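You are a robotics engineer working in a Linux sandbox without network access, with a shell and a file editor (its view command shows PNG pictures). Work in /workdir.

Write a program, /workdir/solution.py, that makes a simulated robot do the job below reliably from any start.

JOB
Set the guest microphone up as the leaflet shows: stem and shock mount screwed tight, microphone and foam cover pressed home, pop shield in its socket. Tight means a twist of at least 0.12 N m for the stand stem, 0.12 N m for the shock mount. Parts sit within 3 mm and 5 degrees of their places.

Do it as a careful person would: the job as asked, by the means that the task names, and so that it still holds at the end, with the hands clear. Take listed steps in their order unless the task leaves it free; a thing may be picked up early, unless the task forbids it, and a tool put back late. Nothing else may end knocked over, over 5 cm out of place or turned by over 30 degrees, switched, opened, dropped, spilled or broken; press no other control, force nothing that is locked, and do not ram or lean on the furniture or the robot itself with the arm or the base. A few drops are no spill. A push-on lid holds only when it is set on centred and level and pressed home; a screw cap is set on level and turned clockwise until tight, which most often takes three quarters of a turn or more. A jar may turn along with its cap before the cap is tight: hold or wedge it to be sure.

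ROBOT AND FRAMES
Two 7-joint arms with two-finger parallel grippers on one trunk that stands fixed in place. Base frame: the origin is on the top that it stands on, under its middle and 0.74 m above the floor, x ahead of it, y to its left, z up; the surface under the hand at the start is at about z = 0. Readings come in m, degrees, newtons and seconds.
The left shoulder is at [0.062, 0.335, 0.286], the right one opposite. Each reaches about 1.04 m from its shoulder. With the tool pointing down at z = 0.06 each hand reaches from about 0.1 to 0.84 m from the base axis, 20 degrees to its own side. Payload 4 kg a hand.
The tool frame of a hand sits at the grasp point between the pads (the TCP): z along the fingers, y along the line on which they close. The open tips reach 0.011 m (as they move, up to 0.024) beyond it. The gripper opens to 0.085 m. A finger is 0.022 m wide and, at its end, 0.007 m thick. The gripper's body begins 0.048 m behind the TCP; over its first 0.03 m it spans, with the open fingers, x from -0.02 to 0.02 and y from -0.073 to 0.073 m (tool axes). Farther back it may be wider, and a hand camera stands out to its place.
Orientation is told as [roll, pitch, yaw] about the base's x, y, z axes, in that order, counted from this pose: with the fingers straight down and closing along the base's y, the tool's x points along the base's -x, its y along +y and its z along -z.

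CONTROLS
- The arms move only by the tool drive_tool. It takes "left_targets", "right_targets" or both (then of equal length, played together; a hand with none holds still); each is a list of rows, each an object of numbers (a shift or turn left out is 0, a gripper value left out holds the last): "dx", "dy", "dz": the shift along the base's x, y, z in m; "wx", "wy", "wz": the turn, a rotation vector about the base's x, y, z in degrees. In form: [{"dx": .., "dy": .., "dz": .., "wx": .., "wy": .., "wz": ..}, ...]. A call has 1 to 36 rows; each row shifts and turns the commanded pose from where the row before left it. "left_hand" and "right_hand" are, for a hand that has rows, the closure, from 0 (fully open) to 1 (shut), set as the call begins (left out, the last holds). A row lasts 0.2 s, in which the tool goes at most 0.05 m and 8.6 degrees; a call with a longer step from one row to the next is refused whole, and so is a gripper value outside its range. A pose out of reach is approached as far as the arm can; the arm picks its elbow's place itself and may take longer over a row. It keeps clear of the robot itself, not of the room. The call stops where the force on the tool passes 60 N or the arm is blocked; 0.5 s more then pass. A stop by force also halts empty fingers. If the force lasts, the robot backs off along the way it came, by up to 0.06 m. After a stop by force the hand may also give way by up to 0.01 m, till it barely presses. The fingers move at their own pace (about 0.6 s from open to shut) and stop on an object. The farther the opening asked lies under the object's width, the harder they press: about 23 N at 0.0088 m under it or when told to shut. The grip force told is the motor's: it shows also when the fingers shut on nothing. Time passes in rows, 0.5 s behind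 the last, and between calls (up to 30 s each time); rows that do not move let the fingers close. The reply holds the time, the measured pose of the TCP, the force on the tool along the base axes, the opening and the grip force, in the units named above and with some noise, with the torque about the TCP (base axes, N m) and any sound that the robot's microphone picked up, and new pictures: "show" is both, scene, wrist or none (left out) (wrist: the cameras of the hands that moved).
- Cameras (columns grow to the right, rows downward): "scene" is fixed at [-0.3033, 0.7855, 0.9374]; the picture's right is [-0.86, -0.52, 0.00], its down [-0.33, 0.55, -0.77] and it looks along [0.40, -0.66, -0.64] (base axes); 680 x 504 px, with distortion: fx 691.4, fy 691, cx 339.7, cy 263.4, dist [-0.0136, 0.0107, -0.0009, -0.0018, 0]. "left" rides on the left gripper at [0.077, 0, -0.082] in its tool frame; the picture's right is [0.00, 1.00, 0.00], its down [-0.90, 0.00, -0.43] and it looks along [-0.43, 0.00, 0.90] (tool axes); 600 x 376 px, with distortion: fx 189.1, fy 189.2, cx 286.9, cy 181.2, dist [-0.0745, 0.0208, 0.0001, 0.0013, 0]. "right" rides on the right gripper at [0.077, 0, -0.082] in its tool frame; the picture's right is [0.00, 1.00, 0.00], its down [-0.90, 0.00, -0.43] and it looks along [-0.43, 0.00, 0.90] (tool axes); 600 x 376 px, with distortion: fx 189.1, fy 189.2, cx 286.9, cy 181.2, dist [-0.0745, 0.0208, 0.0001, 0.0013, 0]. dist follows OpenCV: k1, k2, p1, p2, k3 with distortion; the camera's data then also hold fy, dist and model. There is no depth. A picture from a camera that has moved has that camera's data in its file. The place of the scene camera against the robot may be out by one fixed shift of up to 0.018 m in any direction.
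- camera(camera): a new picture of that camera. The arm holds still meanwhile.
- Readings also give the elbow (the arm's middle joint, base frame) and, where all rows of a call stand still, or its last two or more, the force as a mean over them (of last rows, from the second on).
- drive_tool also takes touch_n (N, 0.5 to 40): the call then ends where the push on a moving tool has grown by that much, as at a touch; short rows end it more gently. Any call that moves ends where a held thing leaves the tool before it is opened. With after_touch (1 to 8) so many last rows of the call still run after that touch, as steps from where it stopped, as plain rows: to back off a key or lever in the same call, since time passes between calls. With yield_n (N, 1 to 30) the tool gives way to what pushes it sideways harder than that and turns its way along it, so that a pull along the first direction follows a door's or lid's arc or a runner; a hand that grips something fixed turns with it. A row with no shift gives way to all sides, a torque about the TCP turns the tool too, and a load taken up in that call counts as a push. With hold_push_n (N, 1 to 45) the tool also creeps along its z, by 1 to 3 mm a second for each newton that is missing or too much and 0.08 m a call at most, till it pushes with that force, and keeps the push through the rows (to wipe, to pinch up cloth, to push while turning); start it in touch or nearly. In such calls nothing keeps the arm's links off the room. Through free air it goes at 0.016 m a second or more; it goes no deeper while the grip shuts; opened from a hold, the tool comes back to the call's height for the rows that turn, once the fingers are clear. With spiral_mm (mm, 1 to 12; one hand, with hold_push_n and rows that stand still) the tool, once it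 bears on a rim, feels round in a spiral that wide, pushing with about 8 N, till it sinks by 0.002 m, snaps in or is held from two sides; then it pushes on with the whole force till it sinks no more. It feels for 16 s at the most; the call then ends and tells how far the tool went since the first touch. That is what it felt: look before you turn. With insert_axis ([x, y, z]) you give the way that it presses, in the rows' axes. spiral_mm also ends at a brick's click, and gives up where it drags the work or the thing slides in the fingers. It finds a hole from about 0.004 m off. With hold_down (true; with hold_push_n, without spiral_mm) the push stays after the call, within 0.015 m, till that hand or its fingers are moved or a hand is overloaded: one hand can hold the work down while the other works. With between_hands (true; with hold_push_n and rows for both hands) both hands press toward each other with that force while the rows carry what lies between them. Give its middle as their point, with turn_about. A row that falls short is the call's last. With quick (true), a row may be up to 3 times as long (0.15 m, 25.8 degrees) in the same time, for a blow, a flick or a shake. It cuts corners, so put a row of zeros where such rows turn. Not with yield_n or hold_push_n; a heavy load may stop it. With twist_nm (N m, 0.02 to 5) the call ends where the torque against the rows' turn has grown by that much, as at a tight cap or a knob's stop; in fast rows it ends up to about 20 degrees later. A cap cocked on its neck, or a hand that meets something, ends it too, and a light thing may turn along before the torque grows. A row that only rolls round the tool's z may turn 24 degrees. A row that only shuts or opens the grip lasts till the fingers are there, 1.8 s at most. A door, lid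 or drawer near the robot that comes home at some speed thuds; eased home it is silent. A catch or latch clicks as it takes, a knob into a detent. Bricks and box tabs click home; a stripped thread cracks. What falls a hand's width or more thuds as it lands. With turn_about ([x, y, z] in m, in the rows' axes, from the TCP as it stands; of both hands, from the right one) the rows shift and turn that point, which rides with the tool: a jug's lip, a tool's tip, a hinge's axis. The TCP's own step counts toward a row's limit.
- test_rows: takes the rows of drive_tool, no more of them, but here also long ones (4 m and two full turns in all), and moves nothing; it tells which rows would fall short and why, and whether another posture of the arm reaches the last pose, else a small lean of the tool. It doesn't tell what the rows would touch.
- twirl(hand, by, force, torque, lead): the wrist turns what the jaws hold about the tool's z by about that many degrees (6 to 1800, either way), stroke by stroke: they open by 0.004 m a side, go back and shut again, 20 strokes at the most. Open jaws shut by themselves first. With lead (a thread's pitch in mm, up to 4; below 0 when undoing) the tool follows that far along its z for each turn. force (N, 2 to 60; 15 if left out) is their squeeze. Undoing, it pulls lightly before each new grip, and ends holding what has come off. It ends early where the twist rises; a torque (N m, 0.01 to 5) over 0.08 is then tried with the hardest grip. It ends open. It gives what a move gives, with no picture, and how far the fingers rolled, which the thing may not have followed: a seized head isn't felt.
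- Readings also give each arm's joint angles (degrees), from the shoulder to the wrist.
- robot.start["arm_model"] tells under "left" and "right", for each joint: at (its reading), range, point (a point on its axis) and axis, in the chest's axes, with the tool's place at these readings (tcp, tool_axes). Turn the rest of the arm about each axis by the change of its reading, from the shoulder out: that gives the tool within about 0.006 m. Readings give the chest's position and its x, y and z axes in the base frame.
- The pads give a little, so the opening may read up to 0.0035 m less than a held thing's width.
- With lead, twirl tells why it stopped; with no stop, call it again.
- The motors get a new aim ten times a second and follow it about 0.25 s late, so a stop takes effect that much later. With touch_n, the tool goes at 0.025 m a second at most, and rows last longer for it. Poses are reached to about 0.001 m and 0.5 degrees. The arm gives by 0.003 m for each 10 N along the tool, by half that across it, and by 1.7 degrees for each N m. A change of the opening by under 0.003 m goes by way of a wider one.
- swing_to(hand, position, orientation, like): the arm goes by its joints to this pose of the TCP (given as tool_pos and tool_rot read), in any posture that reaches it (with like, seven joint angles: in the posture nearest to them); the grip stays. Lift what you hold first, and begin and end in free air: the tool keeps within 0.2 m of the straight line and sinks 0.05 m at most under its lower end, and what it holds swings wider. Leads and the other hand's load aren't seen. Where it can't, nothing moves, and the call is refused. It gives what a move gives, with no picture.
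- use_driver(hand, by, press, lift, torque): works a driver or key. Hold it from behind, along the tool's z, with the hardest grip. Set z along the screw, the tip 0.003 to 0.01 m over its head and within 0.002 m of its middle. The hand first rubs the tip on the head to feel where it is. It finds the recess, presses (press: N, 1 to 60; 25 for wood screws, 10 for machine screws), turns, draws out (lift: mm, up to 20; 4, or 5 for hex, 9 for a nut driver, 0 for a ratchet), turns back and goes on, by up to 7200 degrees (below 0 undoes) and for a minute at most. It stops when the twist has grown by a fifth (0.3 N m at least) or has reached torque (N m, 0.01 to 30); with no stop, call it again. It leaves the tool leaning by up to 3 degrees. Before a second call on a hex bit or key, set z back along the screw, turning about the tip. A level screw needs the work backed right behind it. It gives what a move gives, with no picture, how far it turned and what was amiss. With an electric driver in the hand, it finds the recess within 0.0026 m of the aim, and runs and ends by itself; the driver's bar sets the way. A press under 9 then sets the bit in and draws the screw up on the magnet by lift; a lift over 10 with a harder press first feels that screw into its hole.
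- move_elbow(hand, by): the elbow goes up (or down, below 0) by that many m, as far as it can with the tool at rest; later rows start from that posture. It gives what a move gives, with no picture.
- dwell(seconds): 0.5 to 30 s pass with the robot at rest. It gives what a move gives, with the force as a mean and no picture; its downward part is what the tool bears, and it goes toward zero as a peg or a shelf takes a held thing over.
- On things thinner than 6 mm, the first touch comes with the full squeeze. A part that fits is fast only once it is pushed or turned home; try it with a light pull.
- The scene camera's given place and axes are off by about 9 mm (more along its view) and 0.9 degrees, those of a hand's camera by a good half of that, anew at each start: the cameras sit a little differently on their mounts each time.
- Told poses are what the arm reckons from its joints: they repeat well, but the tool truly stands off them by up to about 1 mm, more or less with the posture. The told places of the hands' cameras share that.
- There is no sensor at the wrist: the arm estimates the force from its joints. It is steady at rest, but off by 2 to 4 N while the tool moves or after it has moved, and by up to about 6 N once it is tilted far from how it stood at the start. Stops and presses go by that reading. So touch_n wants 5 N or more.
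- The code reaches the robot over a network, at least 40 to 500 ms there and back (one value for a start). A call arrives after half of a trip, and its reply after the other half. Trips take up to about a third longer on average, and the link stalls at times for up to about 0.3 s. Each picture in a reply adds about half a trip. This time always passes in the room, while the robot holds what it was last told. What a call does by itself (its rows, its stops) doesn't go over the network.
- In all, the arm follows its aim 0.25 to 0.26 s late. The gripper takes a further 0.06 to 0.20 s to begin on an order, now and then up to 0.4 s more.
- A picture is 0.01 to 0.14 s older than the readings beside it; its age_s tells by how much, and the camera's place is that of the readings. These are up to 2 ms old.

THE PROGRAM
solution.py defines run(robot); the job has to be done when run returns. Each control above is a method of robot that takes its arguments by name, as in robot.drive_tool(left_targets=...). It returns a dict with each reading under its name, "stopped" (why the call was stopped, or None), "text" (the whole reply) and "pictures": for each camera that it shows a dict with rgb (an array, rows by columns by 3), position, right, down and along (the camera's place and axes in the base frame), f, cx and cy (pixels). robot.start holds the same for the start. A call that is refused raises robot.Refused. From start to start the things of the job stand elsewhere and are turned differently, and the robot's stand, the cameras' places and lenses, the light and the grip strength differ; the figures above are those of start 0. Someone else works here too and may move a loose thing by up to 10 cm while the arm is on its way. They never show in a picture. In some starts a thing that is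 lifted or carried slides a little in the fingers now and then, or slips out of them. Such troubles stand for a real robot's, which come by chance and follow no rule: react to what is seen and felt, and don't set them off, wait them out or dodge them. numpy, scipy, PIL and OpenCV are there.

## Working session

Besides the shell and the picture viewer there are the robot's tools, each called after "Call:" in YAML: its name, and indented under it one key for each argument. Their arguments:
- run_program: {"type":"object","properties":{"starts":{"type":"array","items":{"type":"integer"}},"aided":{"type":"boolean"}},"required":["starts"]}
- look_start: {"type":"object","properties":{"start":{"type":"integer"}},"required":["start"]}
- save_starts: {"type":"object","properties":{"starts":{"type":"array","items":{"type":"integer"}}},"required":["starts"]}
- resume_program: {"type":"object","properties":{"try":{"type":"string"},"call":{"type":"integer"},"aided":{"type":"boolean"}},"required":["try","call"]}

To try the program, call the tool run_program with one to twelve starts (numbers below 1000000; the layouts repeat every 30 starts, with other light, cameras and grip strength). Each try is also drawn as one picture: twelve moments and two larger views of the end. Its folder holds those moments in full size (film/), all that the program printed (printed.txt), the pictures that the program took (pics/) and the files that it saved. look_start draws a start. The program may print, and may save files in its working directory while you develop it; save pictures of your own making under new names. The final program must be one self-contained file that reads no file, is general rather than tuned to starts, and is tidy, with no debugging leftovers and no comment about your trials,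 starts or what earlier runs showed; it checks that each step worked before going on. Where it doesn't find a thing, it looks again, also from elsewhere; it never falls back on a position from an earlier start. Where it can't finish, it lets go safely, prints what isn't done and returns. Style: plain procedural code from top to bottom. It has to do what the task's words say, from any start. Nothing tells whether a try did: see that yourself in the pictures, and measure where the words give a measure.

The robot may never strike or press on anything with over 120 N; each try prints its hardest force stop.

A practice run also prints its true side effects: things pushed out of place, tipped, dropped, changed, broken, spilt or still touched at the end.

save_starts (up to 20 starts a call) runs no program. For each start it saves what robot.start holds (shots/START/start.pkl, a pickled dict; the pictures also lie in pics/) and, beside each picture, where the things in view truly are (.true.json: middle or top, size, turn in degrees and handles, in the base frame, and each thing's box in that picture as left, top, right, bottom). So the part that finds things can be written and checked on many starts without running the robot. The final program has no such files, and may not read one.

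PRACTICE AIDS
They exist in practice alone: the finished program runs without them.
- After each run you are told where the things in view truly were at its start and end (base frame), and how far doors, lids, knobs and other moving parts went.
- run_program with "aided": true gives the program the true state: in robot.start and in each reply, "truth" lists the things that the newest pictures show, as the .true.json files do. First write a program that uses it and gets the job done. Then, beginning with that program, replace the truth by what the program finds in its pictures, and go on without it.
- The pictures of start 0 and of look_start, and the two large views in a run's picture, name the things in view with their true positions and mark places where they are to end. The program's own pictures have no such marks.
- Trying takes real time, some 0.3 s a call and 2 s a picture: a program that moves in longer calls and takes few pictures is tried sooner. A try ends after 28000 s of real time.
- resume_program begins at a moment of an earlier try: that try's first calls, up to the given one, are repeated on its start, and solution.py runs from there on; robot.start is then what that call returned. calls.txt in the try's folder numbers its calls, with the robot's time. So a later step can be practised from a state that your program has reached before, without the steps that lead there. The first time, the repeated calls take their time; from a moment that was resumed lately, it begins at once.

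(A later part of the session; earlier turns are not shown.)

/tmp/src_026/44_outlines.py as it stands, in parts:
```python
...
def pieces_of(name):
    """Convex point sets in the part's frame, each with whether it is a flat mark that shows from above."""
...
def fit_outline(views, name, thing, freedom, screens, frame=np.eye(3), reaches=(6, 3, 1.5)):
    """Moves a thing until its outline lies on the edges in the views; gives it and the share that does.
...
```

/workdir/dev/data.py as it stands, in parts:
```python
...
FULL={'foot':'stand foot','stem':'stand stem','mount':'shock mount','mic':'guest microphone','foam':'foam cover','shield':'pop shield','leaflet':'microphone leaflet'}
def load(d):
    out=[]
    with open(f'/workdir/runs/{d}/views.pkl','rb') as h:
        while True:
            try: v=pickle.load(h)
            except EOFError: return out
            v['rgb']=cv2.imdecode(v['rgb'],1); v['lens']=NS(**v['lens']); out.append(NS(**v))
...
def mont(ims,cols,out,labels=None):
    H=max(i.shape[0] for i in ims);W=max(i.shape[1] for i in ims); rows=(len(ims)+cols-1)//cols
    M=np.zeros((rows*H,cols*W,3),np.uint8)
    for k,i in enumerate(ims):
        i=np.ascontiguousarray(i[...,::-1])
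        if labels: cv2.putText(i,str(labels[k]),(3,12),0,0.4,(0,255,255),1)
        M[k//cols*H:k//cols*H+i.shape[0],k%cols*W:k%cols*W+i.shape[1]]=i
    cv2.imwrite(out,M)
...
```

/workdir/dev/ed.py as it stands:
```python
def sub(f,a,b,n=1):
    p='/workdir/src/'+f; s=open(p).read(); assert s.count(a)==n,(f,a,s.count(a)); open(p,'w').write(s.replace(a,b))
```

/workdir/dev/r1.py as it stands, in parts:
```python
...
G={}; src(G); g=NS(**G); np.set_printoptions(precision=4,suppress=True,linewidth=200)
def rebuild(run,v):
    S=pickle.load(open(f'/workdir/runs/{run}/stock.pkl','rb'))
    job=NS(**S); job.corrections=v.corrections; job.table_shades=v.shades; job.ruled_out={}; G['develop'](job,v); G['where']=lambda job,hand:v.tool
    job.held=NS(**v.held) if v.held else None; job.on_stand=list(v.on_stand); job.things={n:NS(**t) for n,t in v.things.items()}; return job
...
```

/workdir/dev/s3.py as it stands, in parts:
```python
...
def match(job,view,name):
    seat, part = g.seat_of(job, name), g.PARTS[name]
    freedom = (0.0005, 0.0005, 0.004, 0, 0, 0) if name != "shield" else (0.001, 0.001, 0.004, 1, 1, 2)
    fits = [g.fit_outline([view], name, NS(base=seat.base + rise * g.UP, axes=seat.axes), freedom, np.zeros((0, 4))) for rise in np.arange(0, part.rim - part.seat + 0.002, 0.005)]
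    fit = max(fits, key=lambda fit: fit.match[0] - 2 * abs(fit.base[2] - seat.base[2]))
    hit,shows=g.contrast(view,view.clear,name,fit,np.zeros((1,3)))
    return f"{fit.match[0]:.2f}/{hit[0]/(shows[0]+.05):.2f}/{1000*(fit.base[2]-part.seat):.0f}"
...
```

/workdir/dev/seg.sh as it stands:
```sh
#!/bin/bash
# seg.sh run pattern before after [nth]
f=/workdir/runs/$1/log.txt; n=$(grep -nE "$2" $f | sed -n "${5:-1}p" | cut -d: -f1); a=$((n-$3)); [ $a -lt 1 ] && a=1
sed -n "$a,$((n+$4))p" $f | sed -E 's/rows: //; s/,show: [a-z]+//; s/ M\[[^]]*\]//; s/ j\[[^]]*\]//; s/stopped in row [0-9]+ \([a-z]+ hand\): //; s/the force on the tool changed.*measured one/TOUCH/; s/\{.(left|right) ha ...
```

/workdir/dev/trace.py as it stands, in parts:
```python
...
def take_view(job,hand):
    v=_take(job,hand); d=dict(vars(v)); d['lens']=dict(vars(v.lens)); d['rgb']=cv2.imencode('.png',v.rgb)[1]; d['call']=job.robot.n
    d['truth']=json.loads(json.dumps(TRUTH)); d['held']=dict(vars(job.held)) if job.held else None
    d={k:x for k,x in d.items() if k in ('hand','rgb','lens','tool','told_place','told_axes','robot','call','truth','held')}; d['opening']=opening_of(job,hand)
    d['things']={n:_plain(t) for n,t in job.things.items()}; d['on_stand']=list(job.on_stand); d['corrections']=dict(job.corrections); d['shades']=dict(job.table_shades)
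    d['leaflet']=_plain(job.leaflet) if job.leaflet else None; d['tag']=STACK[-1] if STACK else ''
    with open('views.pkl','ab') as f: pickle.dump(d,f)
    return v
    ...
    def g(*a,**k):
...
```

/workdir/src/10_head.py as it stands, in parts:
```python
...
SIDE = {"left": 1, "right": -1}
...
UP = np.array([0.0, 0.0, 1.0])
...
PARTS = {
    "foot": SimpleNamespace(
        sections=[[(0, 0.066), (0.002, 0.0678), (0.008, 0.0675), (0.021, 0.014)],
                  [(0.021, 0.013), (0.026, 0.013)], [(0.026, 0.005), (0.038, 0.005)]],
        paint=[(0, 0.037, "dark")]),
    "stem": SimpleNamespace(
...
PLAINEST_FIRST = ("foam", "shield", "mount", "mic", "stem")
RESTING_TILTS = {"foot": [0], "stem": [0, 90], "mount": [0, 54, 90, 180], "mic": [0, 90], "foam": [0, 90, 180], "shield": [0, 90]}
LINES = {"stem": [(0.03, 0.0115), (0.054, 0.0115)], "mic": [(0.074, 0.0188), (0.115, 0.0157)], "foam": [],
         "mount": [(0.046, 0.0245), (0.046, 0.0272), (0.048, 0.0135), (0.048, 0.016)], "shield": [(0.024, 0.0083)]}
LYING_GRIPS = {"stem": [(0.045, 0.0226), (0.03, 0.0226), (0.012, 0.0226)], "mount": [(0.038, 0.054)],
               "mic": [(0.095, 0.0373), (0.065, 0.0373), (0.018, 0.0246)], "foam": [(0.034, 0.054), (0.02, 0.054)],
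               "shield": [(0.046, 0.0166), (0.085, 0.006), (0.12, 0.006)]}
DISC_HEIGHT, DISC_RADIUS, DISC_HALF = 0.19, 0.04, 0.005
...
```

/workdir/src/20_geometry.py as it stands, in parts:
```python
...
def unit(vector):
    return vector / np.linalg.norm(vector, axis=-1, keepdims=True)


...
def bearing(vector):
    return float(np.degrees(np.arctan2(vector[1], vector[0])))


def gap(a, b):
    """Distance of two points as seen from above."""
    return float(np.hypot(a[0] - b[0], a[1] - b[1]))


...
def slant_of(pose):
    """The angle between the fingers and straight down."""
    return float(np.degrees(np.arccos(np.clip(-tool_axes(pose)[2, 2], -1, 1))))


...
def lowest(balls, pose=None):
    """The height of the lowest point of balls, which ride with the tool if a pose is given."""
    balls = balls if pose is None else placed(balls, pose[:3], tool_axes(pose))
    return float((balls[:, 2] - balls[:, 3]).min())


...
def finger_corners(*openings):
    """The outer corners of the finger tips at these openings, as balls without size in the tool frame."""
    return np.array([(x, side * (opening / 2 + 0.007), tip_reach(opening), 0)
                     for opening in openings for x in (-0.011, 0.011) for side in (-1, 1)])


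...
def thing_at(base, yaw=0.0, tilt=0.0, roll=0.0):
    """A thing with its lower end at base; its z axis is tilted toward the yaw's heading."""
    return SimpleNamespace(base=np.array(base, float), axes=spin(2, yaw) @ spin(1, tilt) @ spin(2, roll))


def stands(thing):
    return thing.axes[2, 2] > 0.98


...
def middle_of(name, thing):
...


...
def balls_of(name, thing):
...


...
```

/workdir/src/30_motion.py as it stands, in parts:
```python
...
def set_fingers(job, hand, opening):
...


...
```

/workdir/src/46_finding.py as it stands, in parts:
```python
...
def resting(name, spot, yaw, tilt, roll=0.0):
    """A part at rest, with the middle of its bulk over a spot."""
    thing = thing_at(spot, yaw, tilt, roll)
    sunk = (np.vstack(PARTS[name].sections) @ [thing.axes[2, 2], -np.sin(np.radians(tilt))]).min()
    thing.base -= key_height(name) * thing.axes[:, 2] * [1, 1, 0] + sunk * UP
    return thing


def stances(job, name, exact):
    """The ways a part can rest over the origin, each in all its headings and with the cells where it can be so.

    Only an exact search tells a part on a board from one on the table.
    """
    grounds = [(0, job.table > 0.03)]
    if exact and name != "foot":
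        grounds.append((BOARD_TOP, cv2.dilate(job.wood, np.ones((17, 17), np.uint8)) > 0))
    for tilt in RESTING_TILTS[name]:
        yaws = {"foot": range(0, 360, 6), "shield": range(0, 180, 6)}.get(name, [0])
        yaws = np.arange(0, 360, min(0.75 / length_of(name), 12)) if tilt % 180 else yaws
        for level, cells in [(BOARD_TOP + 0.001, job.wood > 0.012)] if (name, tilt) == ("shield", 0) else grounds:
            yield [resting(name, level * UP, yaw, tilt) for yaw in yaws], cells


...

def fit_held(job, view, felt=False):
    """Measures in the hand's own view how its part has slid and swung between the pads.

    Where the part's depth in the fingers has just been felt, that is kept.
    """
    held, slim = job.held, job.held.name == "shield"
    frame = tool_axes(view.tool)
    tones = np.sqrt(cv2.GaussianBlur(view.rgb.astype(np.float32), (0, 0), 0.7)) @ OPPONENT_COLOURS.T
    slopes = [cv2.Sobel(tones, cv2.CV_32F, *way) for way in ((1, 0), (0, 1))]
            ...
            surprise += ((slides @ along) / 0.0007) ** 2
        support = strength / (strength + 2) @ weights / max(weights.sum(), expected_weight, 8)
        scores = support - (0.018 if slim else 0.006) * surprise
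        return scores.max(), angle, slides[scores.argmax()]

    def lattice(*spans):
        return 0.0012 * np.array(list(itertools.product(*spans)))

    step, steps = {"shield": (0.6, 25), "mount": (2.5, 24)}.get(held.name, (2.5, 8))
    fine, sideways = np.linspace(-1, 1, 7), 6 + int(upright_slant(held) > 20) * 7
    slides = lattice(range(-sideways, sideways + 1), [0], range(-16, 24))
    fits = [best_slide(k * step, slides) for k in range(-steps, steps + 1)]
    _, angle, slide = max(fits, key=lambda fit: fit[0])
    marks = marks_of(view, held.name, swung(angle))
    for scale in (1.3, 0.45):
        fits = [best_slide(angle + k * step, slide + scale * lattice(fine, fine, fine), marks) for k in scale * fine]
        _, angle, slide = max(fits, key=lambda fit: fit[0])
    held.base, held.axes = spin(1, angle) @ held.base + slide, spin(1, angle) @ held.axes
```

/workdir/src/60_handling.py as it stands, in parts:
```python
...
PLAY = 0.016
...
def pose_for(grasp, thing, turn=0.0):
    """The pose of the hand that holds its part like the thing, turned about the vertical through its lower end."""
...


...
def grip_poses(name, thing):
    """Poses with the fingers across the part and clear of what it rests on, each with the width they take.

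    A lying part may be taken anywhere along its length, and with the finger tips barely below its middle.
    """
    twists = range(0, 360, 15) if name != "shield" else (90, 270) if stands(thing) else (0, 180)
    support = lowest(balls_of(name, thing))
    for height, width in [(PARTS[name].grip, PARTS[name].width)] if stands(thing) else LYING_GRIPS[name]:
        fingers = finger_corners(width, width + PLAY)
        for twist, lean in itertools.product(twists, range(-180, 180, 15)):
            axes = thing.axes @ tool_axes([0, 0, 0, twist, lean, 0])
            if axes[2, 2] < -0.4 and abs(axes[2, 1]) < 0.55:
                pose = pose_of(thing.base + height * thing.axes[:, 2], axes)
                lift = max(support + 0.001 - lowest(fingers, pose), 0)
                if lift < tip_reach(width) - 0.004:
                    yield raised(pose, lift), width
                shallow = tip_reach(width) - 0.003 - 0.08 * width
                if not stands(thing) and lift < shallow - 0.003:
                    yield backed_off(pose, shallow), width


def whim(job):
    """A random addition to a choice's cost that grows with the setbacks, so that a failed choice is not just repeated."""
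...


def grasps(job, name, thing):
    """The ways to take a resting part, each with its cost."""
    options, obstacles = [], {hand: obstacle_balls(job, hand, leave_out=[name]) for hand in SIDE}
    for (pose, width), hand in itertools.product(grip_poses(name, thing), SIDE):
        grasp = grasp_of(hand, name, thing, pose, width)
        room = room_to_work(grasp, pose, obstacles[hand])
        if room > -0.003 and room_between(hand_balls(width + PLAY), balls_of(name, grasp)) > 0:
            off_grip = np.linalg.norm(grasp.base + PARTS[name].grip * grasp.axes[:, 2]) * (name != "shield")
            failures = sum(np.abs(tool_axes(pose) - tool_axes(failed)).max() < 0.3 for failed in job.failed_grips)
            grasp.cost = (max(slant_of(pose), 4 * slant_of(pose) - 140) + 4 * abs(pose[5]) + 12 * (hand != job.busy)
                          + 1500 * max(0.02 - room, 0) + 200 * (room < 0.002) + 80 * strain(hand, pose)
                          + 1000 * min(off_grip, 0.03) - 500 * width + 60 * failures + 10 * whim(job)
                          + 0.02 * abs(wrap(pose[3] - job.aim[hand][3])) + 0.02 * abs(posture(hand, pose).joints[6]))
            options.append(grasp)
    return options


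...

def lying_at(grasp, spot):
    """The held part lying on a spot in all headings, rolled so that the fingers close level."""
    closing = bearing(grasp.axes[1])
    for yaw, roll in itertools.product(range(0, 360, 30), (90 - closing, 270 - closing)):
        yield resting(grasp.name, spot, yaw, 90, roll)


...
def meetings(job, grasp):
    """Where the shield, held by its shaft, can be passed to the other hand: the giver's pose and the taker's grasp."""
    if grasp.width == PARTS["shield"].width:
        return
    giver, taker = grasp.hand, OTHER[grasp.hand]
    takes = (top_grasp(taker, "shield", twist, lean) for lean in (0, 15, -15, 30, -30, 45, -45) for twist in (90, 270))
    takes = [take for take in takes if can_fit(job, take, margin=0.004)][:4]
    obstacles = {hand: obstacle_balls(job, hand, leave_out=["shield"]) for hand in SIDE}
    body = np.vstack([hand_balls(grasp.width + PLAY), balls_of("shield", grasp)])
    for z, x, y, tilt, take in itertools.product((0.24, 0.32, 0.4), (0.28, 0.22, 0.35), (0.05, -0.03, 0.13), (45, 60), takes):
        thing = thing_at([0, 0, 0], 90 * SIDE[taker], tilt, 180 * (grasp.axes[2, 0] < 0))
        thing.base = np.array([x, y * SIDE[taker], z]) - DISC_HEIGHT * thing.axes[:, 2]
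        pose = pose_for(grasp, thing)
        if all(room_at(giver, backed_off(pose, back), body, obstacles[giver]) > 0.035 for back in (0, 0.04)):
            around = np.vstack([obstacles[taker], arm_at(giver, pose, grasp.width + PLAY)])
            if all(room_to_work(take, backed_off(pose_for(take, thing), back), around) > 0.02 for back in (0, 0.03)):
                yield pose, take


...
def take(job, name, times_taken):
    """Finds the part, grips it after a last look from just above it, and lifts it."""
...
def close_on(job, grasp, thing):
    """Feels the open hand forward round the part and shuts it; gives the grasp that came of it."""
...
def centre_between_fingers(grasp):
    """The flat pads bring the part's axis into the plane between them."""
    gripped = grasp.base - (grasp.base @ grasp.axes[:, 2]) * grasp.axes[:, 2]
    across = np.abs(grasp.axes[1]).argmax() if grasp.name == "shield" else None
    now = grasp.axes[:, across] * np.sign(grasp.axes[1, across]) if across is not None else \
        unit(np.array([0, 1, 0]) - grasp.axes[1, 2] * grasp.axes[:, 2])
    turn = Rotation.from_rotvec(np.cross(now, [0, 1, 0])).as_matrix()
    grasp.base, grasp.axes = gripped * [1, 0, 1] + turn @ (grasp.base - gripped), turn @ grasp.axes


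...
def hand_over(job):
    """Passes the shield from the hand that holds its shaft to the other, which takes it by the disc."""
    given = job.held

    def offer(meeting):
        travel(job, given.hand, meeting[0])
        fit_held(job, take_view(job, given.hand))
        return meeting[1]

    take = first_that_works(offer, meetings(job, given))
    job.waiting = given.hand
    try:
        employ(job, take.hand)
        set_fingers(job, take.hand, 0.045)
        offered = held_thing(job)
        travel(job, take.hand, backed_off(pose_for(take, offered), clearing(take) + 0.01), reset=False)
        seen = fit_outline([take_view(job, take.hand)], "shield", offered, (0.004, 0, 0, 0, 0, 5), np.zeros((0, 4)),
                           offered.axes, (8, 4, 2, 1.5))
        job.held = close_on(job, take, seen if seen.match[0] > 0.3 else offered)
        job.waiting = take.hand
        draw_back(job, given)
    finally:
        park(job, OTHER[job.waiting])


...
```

```bash
cd /workdir/dev; cat data.py | head -60; cat > /tmp/q1.py <<'E'
import sys; sys.path.insert(0,'/workdir/dev')
from r1 import *
ims=[]
for run in ('029_start36','029_start31','029_start32','029_start44','029_start45','029_start41'):
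    k=0
    for v in load(run):
        if v.held and v.held['name']=='shield' and v.held['width']==0.01 and v.tag=='find_stand' and v.hand==v.held['hand']:
            t=v.truth[FULL['shield']]
            print(run,v.call,v.held['base'],v.held['axes'][:,2],t['tilt'],t['yaw'],round(g.slant_of(v.tool)))
            ims.append(cv2.resize(v.rgb[100:376,200:380],None,fx=2,fy=2,interpolation=cv2.INTER_CUBIC)); k+=1
            if k==1: break
mont(ims,3,'/workdir/pics/a.png')
E
python /tmp/q1.py
```

```text
import pickle,glob,sys,re,numpy as np,cv2
from types import SimpleNamespace as NS
FULL={'foot':'stand foot','stem':'stand stem','mount':'shock mount','mic':'guest microphone','foam':'foam cover','shield':'pop shield','leaflet':'microphone leaflet'}
def load(d):
    out=[]
    with open(f'/workdir/runs/{d}/views.pkl','rb') as h:
        while True:
            try: v=pickle.load(h)
            except EOFError: return out
            v['rgb']=cv2.imdecode(v['rgb'],1); v['lens']=NS(**v['lens']); out.append(NS(**v))
def dirs():
    D={}
    for d in sorted(glob.glob('/workdir/runs/01[89]_*')+glob.glob('/workdir/runs/020_*')): D[int(d.split('start')[1])]=d.split('/')[-1]
    return dict(sorted(D.items()))
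def src(G,upto='9'):
    for f in sorted(glob.glob('/workdir/src/*.py')):
        if f.split('/')[-1]<upto: exec(compile(open(f).read(),f,'exec'),G)
def mont(ims,cols,out,labels=None):
    H=max(i.shape[0] for i in ims);W=max(i.shape[1] for i in ims); rows=(len(ims)+cols-1)//cols
    M=np.zeros((rows*H,cols*W,3),np.uint8)
    for k,i in enumerate(ims):
        i=np.ascontiguousarray(i[...,::-1])
        if labels: cv2.putText(i,str(labels[k]),(3,12),0,0.4,(0,255,255),1)
        M[k//cols*H:k//cols*H+i.shape[0],k%cols*W:k%cols*W+i.shape[1]]=i
    cv2.imwrite(out,M)
def truething(G,v,n):
    t=v.truth[FULL[n]]; c=np.array(t['centre']); h=G['heading']
    if t['tilt']>30: return None
    return G['thing_at'](np.r_[c[:2],t['foot_top_z'][0]]-(0.0025*h(t['yaw']) if n=='foot' else 0),t['yaw'])
def draw(G,v,n,thing,w=120,sc=3,edges=None):
    p,nn=G['outline'](v,n,thing); u=G['pixels_of'](v,thing,p); c=np.clip(u.mean(0),0,[600,376]).round()
    im=cv2.getRectSubPix(v.rgb,(w+1,w+1),tuple(map(float,c))); im=np.clip((im/255.)**0.7*255,0,255).astype(np.uint8); im=cv2.resize(im,None,fx=sc,fy=sc,interpolation=cv2.INTER_CUBIC)
    for q in (u-c+w/2+0.5)*sc-0.5: cv2.circle(im,tuple(int(x*8) for x in q),6,(0,255,0),-1,cv2.LINE_AA,3)
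    return im
def truething(G,v,n):
    t=v.truth[FULL[n]]; c=np.array(t['centre']); h=G['heading']
    if t['tilt']>30:
        y=t['yaw']+LYING.get((n,int(t['yaw'])),90); return G['thing_at'](c-h(y)*G['length_of'](n)/2,y,90)
    return G['thing_at'](np.r_[c[:2],t['foot_top_z'][0]]-(0.0025*h(t['yaw']) if n=='foot' else 0),t['yaw'])
LYING={('stem',-51):-90,('mic',143):-90}
def trueleaflet(G,v):
    t=v.truth['microphone leaflet']; y=t['yaw']+90; return G['thing_at'](np.array(t['centre'])*[1,1,0]-G['heading'](y)*0.193/2,y)
def calibrated(G,s):
    C=pickle.load(open('/workdir/dev/cal.pkl','rb')); V=load(dirs()[s])
    for v in V[::-1]: v.truth={**V[-1].truth,**v.truth}
    for v in V: G['aim_camera'](v,C[s,v.hand]); v.smooth=cv2.GaussianBlur(v.rgb.astype(np.float32)@G['OPPONENT_COLOURS'].T,(0,0),0.7)
    return V
def fresh(): return NS(held=None,things={},on_stand=[],leaflet=None,corrections={},table_shades={},ruled_out={})
def surveyed(G,s):
    V=load(dirs()[s]); job=fresh()
    for v in V[::-1]: v.truth={**V[-1].truth,**v.truth}
    return job,[G['develop'](job,v) for v in V if v.tag=='survey'],V
029_start36 689 [-0.0556 -0.      0.2016] [ 0.2636  0.     -0.9646] 0 -9.0 15
029_start31 787 [-0.0549  0.      0.203 ] [ 0.2569 -0.     -0.9664] 1 -173.0 15
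029_start32 534 [-0.0014 -0.      0.2101] [ 0.0046  0.     -1.    ] 0 -71.0 0
029_start44 588 [0.0004 0.     0.2097] [ 0.0009 -0.     -1.    ] 1 56.0 0
029_start45 586 [ 0.0005 -0.      0.211 ] [ 0.0012  0.     -1.    ] 0 -138.0 0
029_start41 763 [ 0.0017 -0.      0.2102] [-0.0062  0.     -1.    ] 1 -114.0 0
```

View /workdir/pics/a.png

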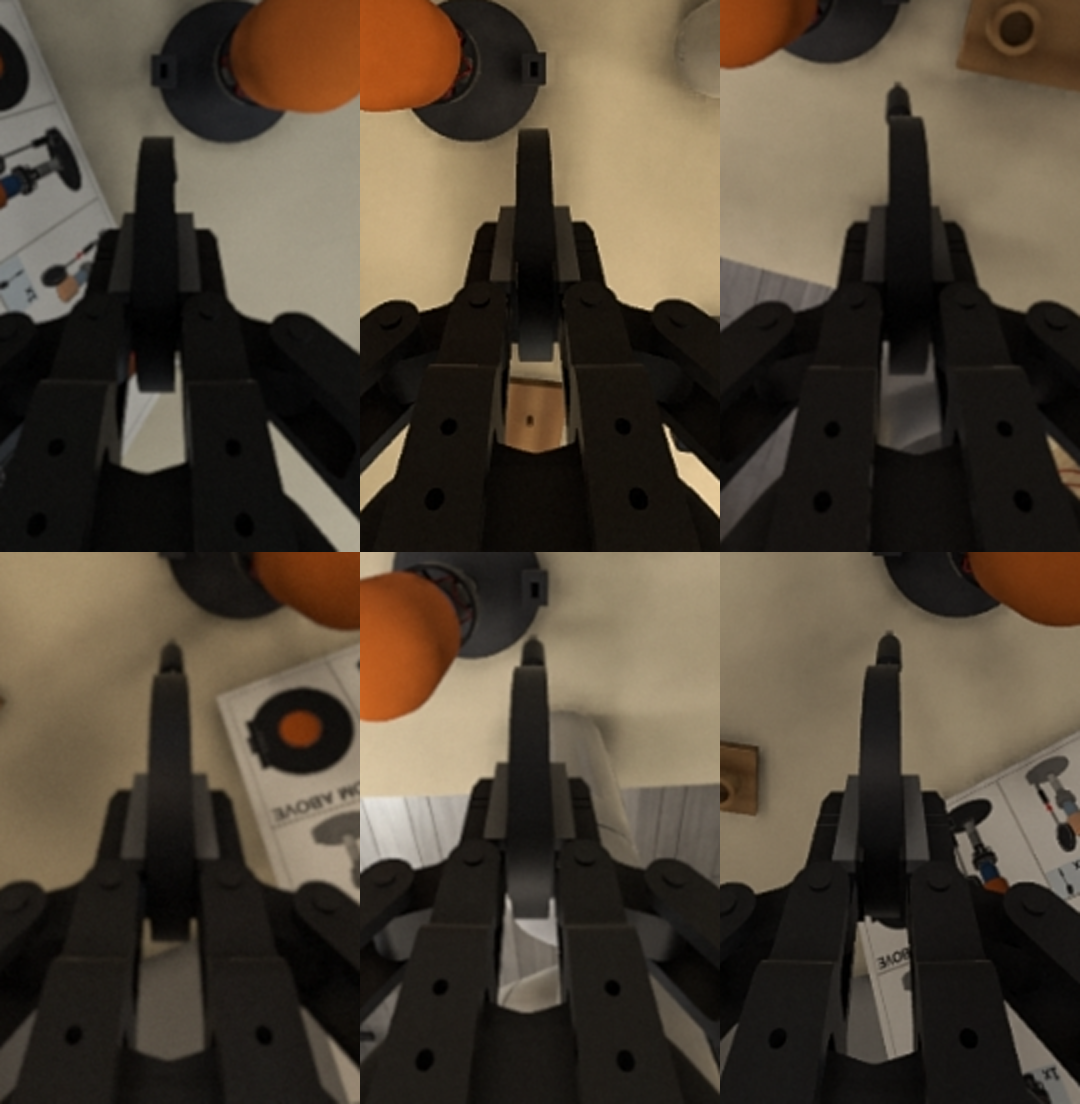

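```bash
cd /workdir; f=runs/029_start31/log.txt; n=$(grep -n 'shield slipped' $f | head -1| cut -d: -f1); tail -n +$n $f | grep -nE '^!!|^>|  = (fit_held|feel_depth|line_up|take |recognise shield|seen_height)' | sed -E 's/ cpu[0-9.]+//; s/ q-1.00//; s/\b0\.([0-9])/.\1/g' | cut -c1-200 | head -34; W=220 dev/seg.sh 029_start31 'did not get hold of the shield' 9 0 1;  W=220 dev/seg.sh 029_start31 'did not get hold of the shield' 9 0 2
```

```text
1:!! SETBACK in travel right : the shield slipped out of the fingers
2:> regain_footing
4:> install shield
5:>> fetch shield
6:>>> take shield
7:>>>> locate shield
11:  = recognise shield mid[.1618,-.4239,.0083] z0.0083 y80.9 t90.0 q0.77 TRUE [.164,-.42,.01] y-117.0 t93 z-.004
14:  = recognise shield mid[.1629,-.4209,.0093] z0.0160 y81.3 t93.3 q0.89 TRUE [.164,-.42,.01] y-117.0 t93 z-.004
27:>>>>> reset_posture left
30:!! SETBACK in travel left : no free way for the left hand
49:!! SETBACK in take shield : the fingers did not get hold of the shield
50:> regain_footing
51:> install shield
52:>> fetch shield
53:>>> take shield
54:>>>> locate shield
57:  = recognise shield mid[.1617,-.4207,.0094] z0.0154 y81.0 t93.0 q0.80 TRUE [.163,-.419,.01] y-108.0 t93 z-.004
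66:!! SETBACK in take shield : the fingers did not get hold of the shield
67:> regain_footing
68:> install shield
69:>> fetch shield
70:>>> shove shield
71:>>>> locate shield
74:  = recognise shield mid[.1612,-.4203,.0091] z0.0149 y80.7 t92.9 q0.80 TRUE [.162,-.419,.01] y-108.0 t93 z-.004
81:>>> take shield
82:>>>> locate shield
85:  = recognise shield mid[.1584,-.4141,.0083] z0.0083 y78.9 t90.0 q0.68 TRUE [.16,-.411,.01] y-109.0 t93 z-.004
89:  = recognise shield mid[.1591,-.4129,.0093] z0.0159 y80.1 t93.3 q0.87 TRUE [.16,-.411,.01] y-109.0 t93 z-.004
98:  = take shield held shield base[.0804,-.0,-.0286] axis[-.868,.0,.497] mid[.1584,-.4115,.0519] z0.0588 y79.4 t93.4 TRUE [.158,-.41,.053] y-100.0 t93 z0.039
99:>>> hand_over
104:  = fit_held held shield base[.0773,-.0,-.0541] axis[-.819,.0,.573] mid[.3495,.0506,.2076] z0.1591 y90.0 t65.1 TRUE [.349,.067,.2] y103.0 t70 z0.15
121:!! SETBACK in hand_over : the fingers met something on the way to the shield
122:> regain_footing
123:> install shield
596 [1763.8] drive r {(36,[-.0173,-.1971,-.1493,-16.0,10.8,-120.3])} -> p[.1609,-.4725,.2709] r[.4,-23.4,174.7] F[-2.7,-.9,.9] o0.022  
597 [1771.4] drive r {(33,[-.0088,-.0271,-.2041,12.6,10.3,-93.7])} -> p[.1513,-.4992,.0663] r[1.3,-42.0,80.7] F[-.6,-.3,0] o0.022  
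598 [1773.4] move_ r {by: .4} -> p[.1514,-.4994,.0667] r[1.3,-41.8,80.7] F[.5,-1.5,.4] o0.022  SHORT
599 [1774.6] drive r {(1,[0,0,0,0,0,0])} -> p[.1515,-.4992,.0666] r[1.3,-41.8,80.7] F[.4,-1.4,.6] o0.022  
600 [1776.2] drive r {(1,[-.001,.0001,0,0,0,-.4])} -> p[.1507,-.4999,.0669] r[1.3,-41.8,80.1] F[1.1,-1.1,.2] o0.022  
601 [1779.4] drive r {(11,[.0051,.0352,-.0399,0,0,0]),touch_n: 9} -> p[.1561,-.4639,.0271] r[1.3,-41.9,80.2] F[.9,-1.9,-.2] o0.022  
602 [1781.1] drive r {(2,[0,0,0,0,0,0]),right_hand: 1.0} -> p[.156,-.4642,.0271] r[1.3,-41.8,80.2] F[1.0,-1.6,-.1] o0.0164  
603 [1783.3] drive r {(2,[0,0,0,0,0,0]),right_hand: .741} -> p[.156,-.4641,.0271] r[1.3,-41.8,80.2] F[1.0,-1.4,-.2] o0.0224  
604 [1785.5] drive r {(6,[-.0051,-.0351,.0398,0,0,0])} -> p[.1502,-.4992,.0663] r[1.1,-41.6,80.2] F[-1.3,-2.4,-1.7] o0.0224  
!! SETBACK in take shield : the fingers did not get hold of the shield
  = recognise shield mid[.1617,-.4207,.0094] z0.0154 y81.0 t93.0 q0.80 TRUE [.163,-.419,.01] y-108.0 t93 z-.004
608 [1805.3] drive r {(2,[0,0,0,0,0,0]),right_hand: .741} -> p[.2589,-.4204,.1111] r[0,.1,.1] F[.8,1.0,.8] o0.0224  
610 [1812.5] drive r {(29,[-.1103,-.0784,-.0446,25.0,-29.3,80.9])} -> p[.1496,-.4981,.0654] r[.3,-42.1,80.8] F[.5,-2.3,0] o0.0224  
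611 [1813.6] drive r {(1,[0,0,0,0,0,0])} -> p[.1496,-.4985,.0662] r[.3,-41.9,80.7] F[.1,-2.6,-.1] o0.0224  
612 [1815.4] drive r {(1,[-.0004,.0001,0,0,0,-.1])} -> p[.1496,-.4984,.0661] r[.3,-41.9,80.7] F[0,-2.5,-.3] o0.0224  
613 [1818.5] drive r {(11,[.0057,.0353,-.0398,0,0,0]),touch_n: 9} -> p[.1548,-.4633,.027] r[.3,-41.9,80.7] F[.4,-2.2,-.8] o0.0224  
614 [1820.1] drive r {(2,[0,0,0,0,0,0]),right_hand: 1.0} -> p[.1547,-.4636,.0271] r[.3,-41.9,80.7] F[.3,-2.3,-.8] o0.0164  
615 [1821.7] drive r {(2,[0,0,0,0,0,0]),right_hand: .741} -> p[.1547,-.4636,.0271] r[.3,-41.9,80.7] F[.4,-2.0,-.9] o0.0224  
616 [1823.8] drive r {(6,[-.0057,-.0352,.0397,0,0,0])} -> p[.1489,-.4993,.0671] r[.3,-41.8,80.7] F[-.2,-1.9,-.7] o0.0224  
!! SETBACK in take shield : the fingers did not get hold of the shield
```

```bash
cp -r /workdir/src /tmp/src_029; cd /workdir/dev; cat ed.py; cat > /tmp/e1.py <<'E'
import sys; sys.path.insert(0,'/workdir/dev')
from ed import sub
sub('10_head.py','''RESTING_TILTS = {"foot": [0], "stem": [0, 90], "mount": [0, 54, 90, 180], "mic": [0, 90], "foam": [0, 90, 180], "shield": [0, 90]}
''','''ON_EDGE = 79.4
RESTING_TILTS = {"foot": [0], "stem": [0, 90], "mount": [0, 54, 90, 180], "mic": [0, 90], "foam": [0, 90, 180],
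                 "shield": [0, 90, ON_EDGE]}
''')
sub('10_head.py','''"shield": [(0.046, 0.0166), (0.085, 0.006), (0.12, 0.006)]}''','''"shield": [(0.046, 0.0166), (0.107, 0.006), (0.21, 0.01)]}''')
sub('46_finding.py','''    sunk = (np.vstack(PARTS[name].sections) @ [thing.axes[2, 2], -np.sin(np.radians(tilt))]).min()
''','''    sunk = min((points @ thing.axes[2]).min() for points, _ in pieces_of(name))
''')
sub('46_finding.py','''yield [resting(name, level * UP, yaw, tilt) for yaw in yaws], cells''','''yield [resting(name, level * UP, yaw, tilt, 90 * (tilt == ON_EDGE)) for yaw in yaws], cells''')
sub('46_finding.py','''    step, steps = {"shield": (0.6, 25), "mount": (2.5, 24)}.get(held.name, (2.5, 8))
''','''    step, steps = {"shield": (0.6, 25), "mount": (2.5, 24)}.get(held.name, (2.5, 8))
    step, steps = (0, 0) if hides_shaft(held) else (step, steps)
''')
sub('46_finding.py','''def fit_held(job, view, felt=False):''','''def held_by_disc(grasp):
    return grasp.name == "shield" and grasp.width == PARTS["shield"].width


def hides_shaft(grasp):
    """Whether the shield is so held that its disc stands between the camera and the shaft, whose swing then won't show."""
    return held_by_disc(grasp) and grasp.base[0] < -0.025


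def fit_held(job, view, felt=False):''')
sub('60_handling.py','''    twists = range(0, 360, 15) if name != "shield" else (90, 270) if stands(thing) else (0, 180)
    support = lowest(balls_of(name, thing))
    for height, width in [(PARTS[name].grip, PARTS[name].width)] if stands(thing) else LYING_GRIPS[name]:
        fingers = finger_corners(width, width + PLAY)
''','''    support = lowest(balls_of(name, thing))
    for height, width in [(PARTS[name].grip, PARTS[name].width)] if stands(thing) else LYING_GRIPS[name]:
        fingers = finger_corners(width, width + PLAY)
        twists = (90, 270) if height > DISC_HEIGHT else range(0, 360, 15)
''')
sub('60_handling.py','''                          + 1000 * min(off_grip, 0.03) - 500 * width + 60 * failures + 10 * whim(job)
''','''                          + 1000 * min(off_grip, 0.03) - 500 * width + 50 * hides_shaft(grasp) + 60 * failures + 10 * whim(job)
''')
sub('60_handling.py','''    """Where the shield, held by its shaft, can be passed to the other hand: the giver's pose and the taker's grasp."""
    if grasp.width == PARTS["shield"].width:
        return
''','''    """Where the shield, held by its handle, can be passed to the other hand: the giver's pose and the taker's grasp."""
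    if grasp.width != LYING_GRIPS["shield"][0][1]:
        return
''')
sub('60_handling.py','''for lean in (0, 15, -15, 30, -30, 45, -45) for twist''','''for lean in (0, -15, -30, 15, -45, 30, 45) for twist''')
sub('60_handling.py','''        thing = thing_at([0, 0, 0], 90 * SIDE[taker], tilt, 180 * (grasp.axes[2, 0] < 0))
''','''        thing = min((thing_at([0, 0, 0], 90 * SIDE[taker], tilt, roll) for roll in level_rolls(grasp)),
                    key=lambda thing: slant_of(pose_for(grasp, thing)))
''')
sub('60_handling.py','''def lying_at(grasp, spot):
    """The held part lying on a spot in all headings, rolled so that the fingers close level."""
    closing = bearing(grasp.axes[1])
    for yaw, roll in itertools.product(range(0, 360, 30), (90 - closing, 270 - closing)):
        yield resting(grasp.name, spot, yaw, 90, roll)
''','''def level_rolls(grasp):
    """The two rolls of a tilted part at which the fingers that hold it close level."""
    return [roll - bearing(grasp.axes[1]) for roll in (90, 270)]


def lying_at(grasp, spot):
    """The held part lying on a spot in all headings."""
    return (resting(grasp.name, spot, yaw, 90, roll) for yaw in range(0, 360, 30) for roll in level_rolls(grasp))
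''')
sub('60_handling.py','''    across = np.abs(grasp.axes[1]).argmax() if grasp.name == "shield" else None
    now = grasp.axes[:, across] * np.sign(grasp.axes[1, across]) if across is not None else \\
        unit(np.array([0, 1, 0]) - grasp.axes[1, 2] * grasp.axes[:, 2])
    turn = Rotation.from_rotvec(np.cross(now, [0, 1, 0])).as_matrix()
''','''    across = unit(grasp.axes @ (grasp.axes[1] * [1, not held_by_disc(grasp), 0]))
    turn = Rotation.from_rotvec(np.cross(across, [0, 1, 0])).as_matrix()
''')
sub('60_handling.py','''    """Passes the shield from the hand that holds its shaft to the other, which takes it by the disc."""''','''    """Passes the shield from the hand that holds its handle to the other, which takes it by the disc."""''')
sub('60_handling.py','''        set_fingers(job, take.hand, 0.045)
''','''        set_fingers(job, take.hand, 0.06)
''')
sub('60_handling.py','''        seen = fit_outline([take_view(job, take.hand)], "shield", offered, (0.004, 0, 0, 0, 0, 5), np.zeros((0, 4)),
                           offered.axes, (8, 4, 2, 1.5))
        job.held = close_on(job, take, seen if seen.match[0] > 0.3 else offered)
''','''        job.held = close_on(job, take, offered)
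''')
E
python /tmp/e1.py; grep -n 'recognise shield\|guess_place shield' ../runs/029_start39/log.txt | sed -E 's/ cpu[0-9.]+//' | cut -c1-170 | sed -n 1,14p; python - <<'E'
import sys; sys.path.insert(0,'/workdir/dev')
from data import *
V=load('029_start39'); print([(v.call,v.tag) for v in V if v.truth[FULL['shield']]['tilt']>30][:30])
E
```

```text
def sub(f,a,b,n=1):
    p='/workdir/src/'+f; s=open(p).read(); assert s.count(a)==n,(f,a,s.count(a)); open(p,'w').write(s.replace(a,b))
42:  = guess_place shield mid[0.168,-0.232,0.128] z0.0130 y102.0 t0.0 q-1.00 TRUE [0.169,-0.234,0.128] y-81.0 t0 z0.013
607:  = recognise shield mid[0.1691,-0.2337,0.128] z0.0130 y99.4 t0.0 q0.72 TRUE [0.169,-0.234,0.128] y-81.0 t0 z0.013
642:  = recognise shield None
647:  = recognise shield None
651:  = recognise shield None
676:  = guess_place shield mid[0.376,0.4219,0.0083] z0.0083 y-138.3 t90.0 q-1.00 TRUE [0.363,0.42,0.026] y128.0 t80 z-0.034
679:  = recognise shield None
683:  = recognise shield None
687:  = recognise shield None
688:  = guess_place shield mid[0.376,0.4219,0.0083] z0.0083 y-138.3 t90.0 q-1.00 TRUE [0.363,0.42,0.026] y128.0 t80 z-0.034
691:  = recognise shield None
695:  = recognise shield None
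699:  = recognise shield None
700:  = guess_place shield mid[0.376,0.4219,0.0083] z0.0083 y-138.3 t90.0 q-1.00 TRUE [0.363,0.42,0.026] y128.0 t80 z-0.034
[(524, 'locate'), (529, 'locate'), (533, 'locate'), (536, 'survey'), (539, 'survey'), (543, 'survey'), (556, 'survey'), (559, 'survey'), (563, 'survey'), (566, 'locate'), (570, 'locate'), (574, 'locate'), (577, 'locate'), (581, 'locate'), (585, 'locate'), (588, 'locate'), (592, 'locate'), (596, 'locate'), (600, 'locate'), (604, 'locate'), (607, 'locate'), (612, 'survey'), (615, 'survey'), (618, 'survey'), (630, 'survey'), (633, 'survey'), (637, 'survey'), (649, 'locate'), (654, 'locate'), (662, 'locate')]
```

```bash
cd /workdir/dev; python r1.py 029_start39 shield 566 570 574 577 581 585 2>&1 | cut -c1-170
```

```text
566 near [0.376  0.4219 0.0083] true [0.363, 0.42, 0.026] 80
  guess mid[0.3477 0.4282 0.0083] z0.0083 ax[-0.9  -0.43  0.  ] q-1.00 0.53
      mid[0.351  0.4273 0.0083] z0.0083 ax[-0.88 -0.48  0.  ] q0.15 [0.21]
  guess mid[0.1596 0.3987 0.0203] z0.0203 ax[ 0.91 -0.41  0.  ] q-1.00 0.34
      mid[0.1619 0.4022 0.0203] z0.0203 ax[ 0.89 -0.45  0.  ] q0.24 [0.35]
  guess mid[0.3617 0.4219 0.0262] z0.0050 ax[-0.77 -0.61  0.18] q-1.00 0.75
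      mid[0.3618 0.4201 0.0262] z0.0050 ax[-0.78 -0.6   0.18] q0.69 [0.72]
  guess mid[0.1745 0.3353 0.0382] z0.0170 ax[0.93 0.33 0.18] q-1.00 0.43
      mid[0.1803 0.3327 0.0382] z0.0170 ax[0.92 0.35 0.18] q0.15 [0.21]
570 near [0.376  0.4219 0.0083] true [0.363, 0.42, 0.026] 80
  guess mid[0.3667 0.4027 0.0083] z0.0083 ax[-0.62 -0.78  0.  ] q-1.00 0.39
      mid[0.3628 0.4124 0.0083] z0.0083 ax[-0.75 -0.67  0.  ] q0.22 [0.38]
  guess mid[0.3657 0.4219 0.0262] z0.0050 ax[-0.77 -0.61  0.18] q-1.00 0.76
      mid[0.3636 0.4204 0.0262] z0.0050 ax[-0.78 -0.6   0.18] q0.86 [0.88]
574 near [0.376  0.4219 0.0083] true [0.363, 0.42, 0.026] 80
  guess mid[0.3578 0.424  0.0083] z0.0083 ax[-0.88 -0.48  0.  ] q-1.00 0.44
      mid[0.3603 0.4276 0.0083] z0.0083 ax[-0.84 -0.55  0.  ] q0.30 [0.43]
  guess mid[0.3295 0.4163 0.0203] z0.0203 ax[-0.93 -0.38  0.  ] q-1.00 0.28
      mid[0.3312 0.4185 0.0203] z0.0203 ax[-0.91 -0.41  0.  ] q0.11 [0.19]
  guess mid[0.3617 0.4219 0.0262] z0.0050 ax[-0.77 -0.61  0.18] q-1.00 0.77
      mid[0.3628 0.4208 0.0262] z0.0050 ax[-0.78 -0.6   0.18] q0.92 [0.95]
  guess mid[0.1863 0.36   0.0382] z0.0170 ax[0.98 0.   0.18] q-1.00 0.25
      mid[0.189  0.3549 0.0382] z0.0170 ax[0.98 0.03 0.18] q0.12 [0.2]
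577 near [0.376  0.4219 0.0083] true [0.363, 0.42, 0.026] 80
  guess mid[0.3517 0.4322 0.0083] z0.0083 ax[-0.9  -0.43  0.  ] q-1.00 0.42
      mid[0.354  0.4334 0.0083] z0.0083 ax[-0.9  -0.44  0.  ] q0.14 [0.19]
  guess mid[0.3228 0.3309 0.0203] z0.0203 ax[-1.    0.07  0.  ] q-1.00 0.31
      mid[0.3242 0.33   0.0203] z0.0203 ax[-1.    0.04  0.  ] q0.05 [0.08]
  guess mid[0.3617 0.4219 0.0262] z0.0050 ax[-0.77 -0.61  0.18] q-1.00 0.75
      mid[0.362  0.4202 0.0262] z0.0050 ax[-0.78 -0.6   0.18] q0.81 [0.84]
  guess mid[0.1863 0.3657 0.0382] z0.0170 ax[ 0.98 -0.02  0.18] q-1.00 0.39
      mid[0.1796 0.3668 0.0382] z0.0170 ax[ 0.98 -0.06  0.18] q0.23 [0.33]
581 near [0.376  0.4219 0.0083] true [0.363, 0.42, 0.026] 80
  guess mid[0.3739 0.408  0.0083] z0.0083 ax[-0.67 -0.75  0.  ] q-1.00 0.4
      mid[0.3618 0.412  0.0083] z0.0083 ax[-0.75 -0.66  0.  ] q0.22 [0.36]
  guess mid[0.3657 0.4219 0.0262] z0.0050 ax[-0.77 -0.61  0.18] q-1.00 0.77
      mid[0.3635 0.4202 0.0262] z0.0050 ax[-0.78 -0.6   0.18] q0.81 [0.83]
585 near [0.376  0.4219 0.0083] true [0.363, 0.42, 0.026] 80
  guess mid[0.3556 0.4197 0.0083] z0.0083 ax[-0.85 -0.53  0.  ] q-1.00 0.43
      mid[0.3563 0.4171 0.0083] z0.0083 ax[-0.82 -0.57  0.  ] q0.11 [0.18]
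  guess mid[0.2802 0.4117 0.0203] z0.0203 ax[-0.43 -0.9   0.  ] q-1.00 0.31
      mid[0.2802 0.413  0.0203] z0.0203 ax[-0.44 -0.9   0.  ] q0.17 [0.23]
  guess mid[0.3657 0.4259 0.0262] z0.0050 ax[-0.77 -0.61  0.18] q-1.00 0.67
      mid[0.3635 0.4194 0.0262] z0.0050 ax[-0.78 -0.6   0.18] q0.74 [0.94]
```

```bash
cd /workdir/dev; cat > r6.py <<'E'
# r6.py RUN name : replay recognise on all 'locate' views where the part is not upright; error against truth
from r1 import *
import os
if os.path.exists('new.py') and not os.environ.get('OLD'): exec(open('new.py').read(),G)
name=sys.argv[1]; ims=[]
for run in sys.argv[2:]:
  out=[]
  for v in load(run):
    t=v.truth.get(FULL[name])
    if v.tag!='locate' or not t or t['tilt']<30 or name not in v.things or v.held or t['centre'][2]<-0.1: continue
    if name=='shield' and len(v.on_stand)<4: continue
    job=rebuild(run,v); near=g.middle_of(name,job.things[name])
    if g.gap(near,t['centre'])>0.2: continue
    f=G['recognise'](job,v,name,near)
    out.append(f"{v.call}:"+('-' if f is None else f"{1000*g.gap(g.middle_of(name,f),t['centre']):.0f}({f.quality:.2f})"))
    if len(out)>int(os.environ.get('N',30)): break
  print(run,*out,flush=True)
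E
ls new.py 2>/dev/null; (python r6.py shield 029_start36 > /tmp/o1 2>&1 & N=4 python r6.py shield 029_start31 029_start32 029_start35 029_start41 029_start44 029_start45 > /tmp/o2 2>&1; wait); cat /tmp/o1 /tmp/o2
```

```text
029_start36 610:- 614:- 618:- 652:1(0.72) 845:6(0.54) 849:- 853:- 856:56(0.64) 859:109(0.61) 872:35(0.58) 877:140(0.51) 911:- 915:- 919:63(0.74) 922:- 926:- 930:- 934:- 937:- 940:104(0.72) 954:2(0.84) 958:9(0.58) 969:104(0.83) 972:5(0.72) 976:104(0.67) 989:8(0.64) 995:- 1000:1(0.77) 1006:138(0.50) 1040:102(0.64) 1053:8(0.63)
029_start31 564:4(0.77) 567:1(0.89) 607:2(0.80) 619:2(0.80) 629:3(0.68)
029_start32 483:3(0.77) 486:3(0.73)
029_start35 787:1(0.94) 790:1(0.88)
029_start41 595:- 600:- 603:- 636:- 645:2(0.84)
029_start44 508:3(0.52) 512:3(0.90) 537:1(0.92) 540:1(0.89)
029_start45 512:- 518:- 523:- 552:1(0.74)
```

```bash
cd /workdir/dev; python r1.py 029_start36 shield 849 856 859 919 940 969 2>&1 | cut -c1-140 | grep -v guess
```

```text
849 near [ 0.3409 -0.1166  0.0083] true [0.347, -0.116, 0.016] 96
      mid[ 0.3912 -0.2128  0.0083] z0.0083 ax[-0.94  0.33  0.  ] q0.38 [0.4]
      mid[ 0.3997 -0.2142  0.0262] z0.0050 ax[-0.89  0.43  0.18] q0.09 [0.13]
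856 near [ 0.3409 -0.1166  0.0083] true [0.347, -0.116, 0.016] 96
      mid[ 0.2913 -0.1178  0.0083] z0.0083 ax[ 0.39 -0.92  0.  ] q0.64 [0.66]
      mid[ 0.3573 -0.1002  0.0262] z0.0050 ax[-0.08 -0.98  0.18] q0.13 [0.19]
859 near [ 0.2913 -0.1178  0.0083] true [0.347, -0.116, 0.016] 96
      mid[ 0.2495 -0.1644  0.0088] z0.0104 ax[ 0.95 -0.31 -0.01] q0.61 [0.62]
      mid[ 0.2375 -0.1654  0.0262] z0.0050 ax[ 0.97 -0.18  0.18] q0.10 [0.14]
      mid[ 0.2378 -0.1918  0.0382] z0.0170 ax[-0.96  0.21  0.18] q0.07 [0.12]
919 near [ 0.3146 -0.1136  0.0083] true [0.347, -0.116, 0.016] 96
      mid[ 0.3916 -0.1599  0.0083] z0.0083 ax[-0.93 -0.36  0.  ] q0.74 [0.76]
      mid[ 0.2949 -0.1122  0.0262] z0.0050 ax[ 0.23 -0.96  0.18] q0.16 [0.23]
940 near [ 0.3146 -0.1136  0.0083] true [0.347, -0.116, 0.016] 96
      mid[ 0.2515 -0.157   0.0083] z0.0083 ax[ 0.92 -0.39  0.  ] q0.72 [0.74]
      mid[ 0.3549 -0.1149  0.0262] z0.0050 ax[-0.39 -0.9   0.18] q0.16 [0.24]
969 near [ 0.3969 -0.1635  0.0153] true [0.361, -0.132, 0.015] 95
      mid[ 0.2729 -0.1864  0.009 ] z0.0110 ax[ 0.96 -0.26 -0.02] q0.83 [0.86]
      mid[ 0.3288 -0.1247  0.0262] z0.0050 ax[ 0.4  -0.9   0.18] q0.12 [0.17]
```

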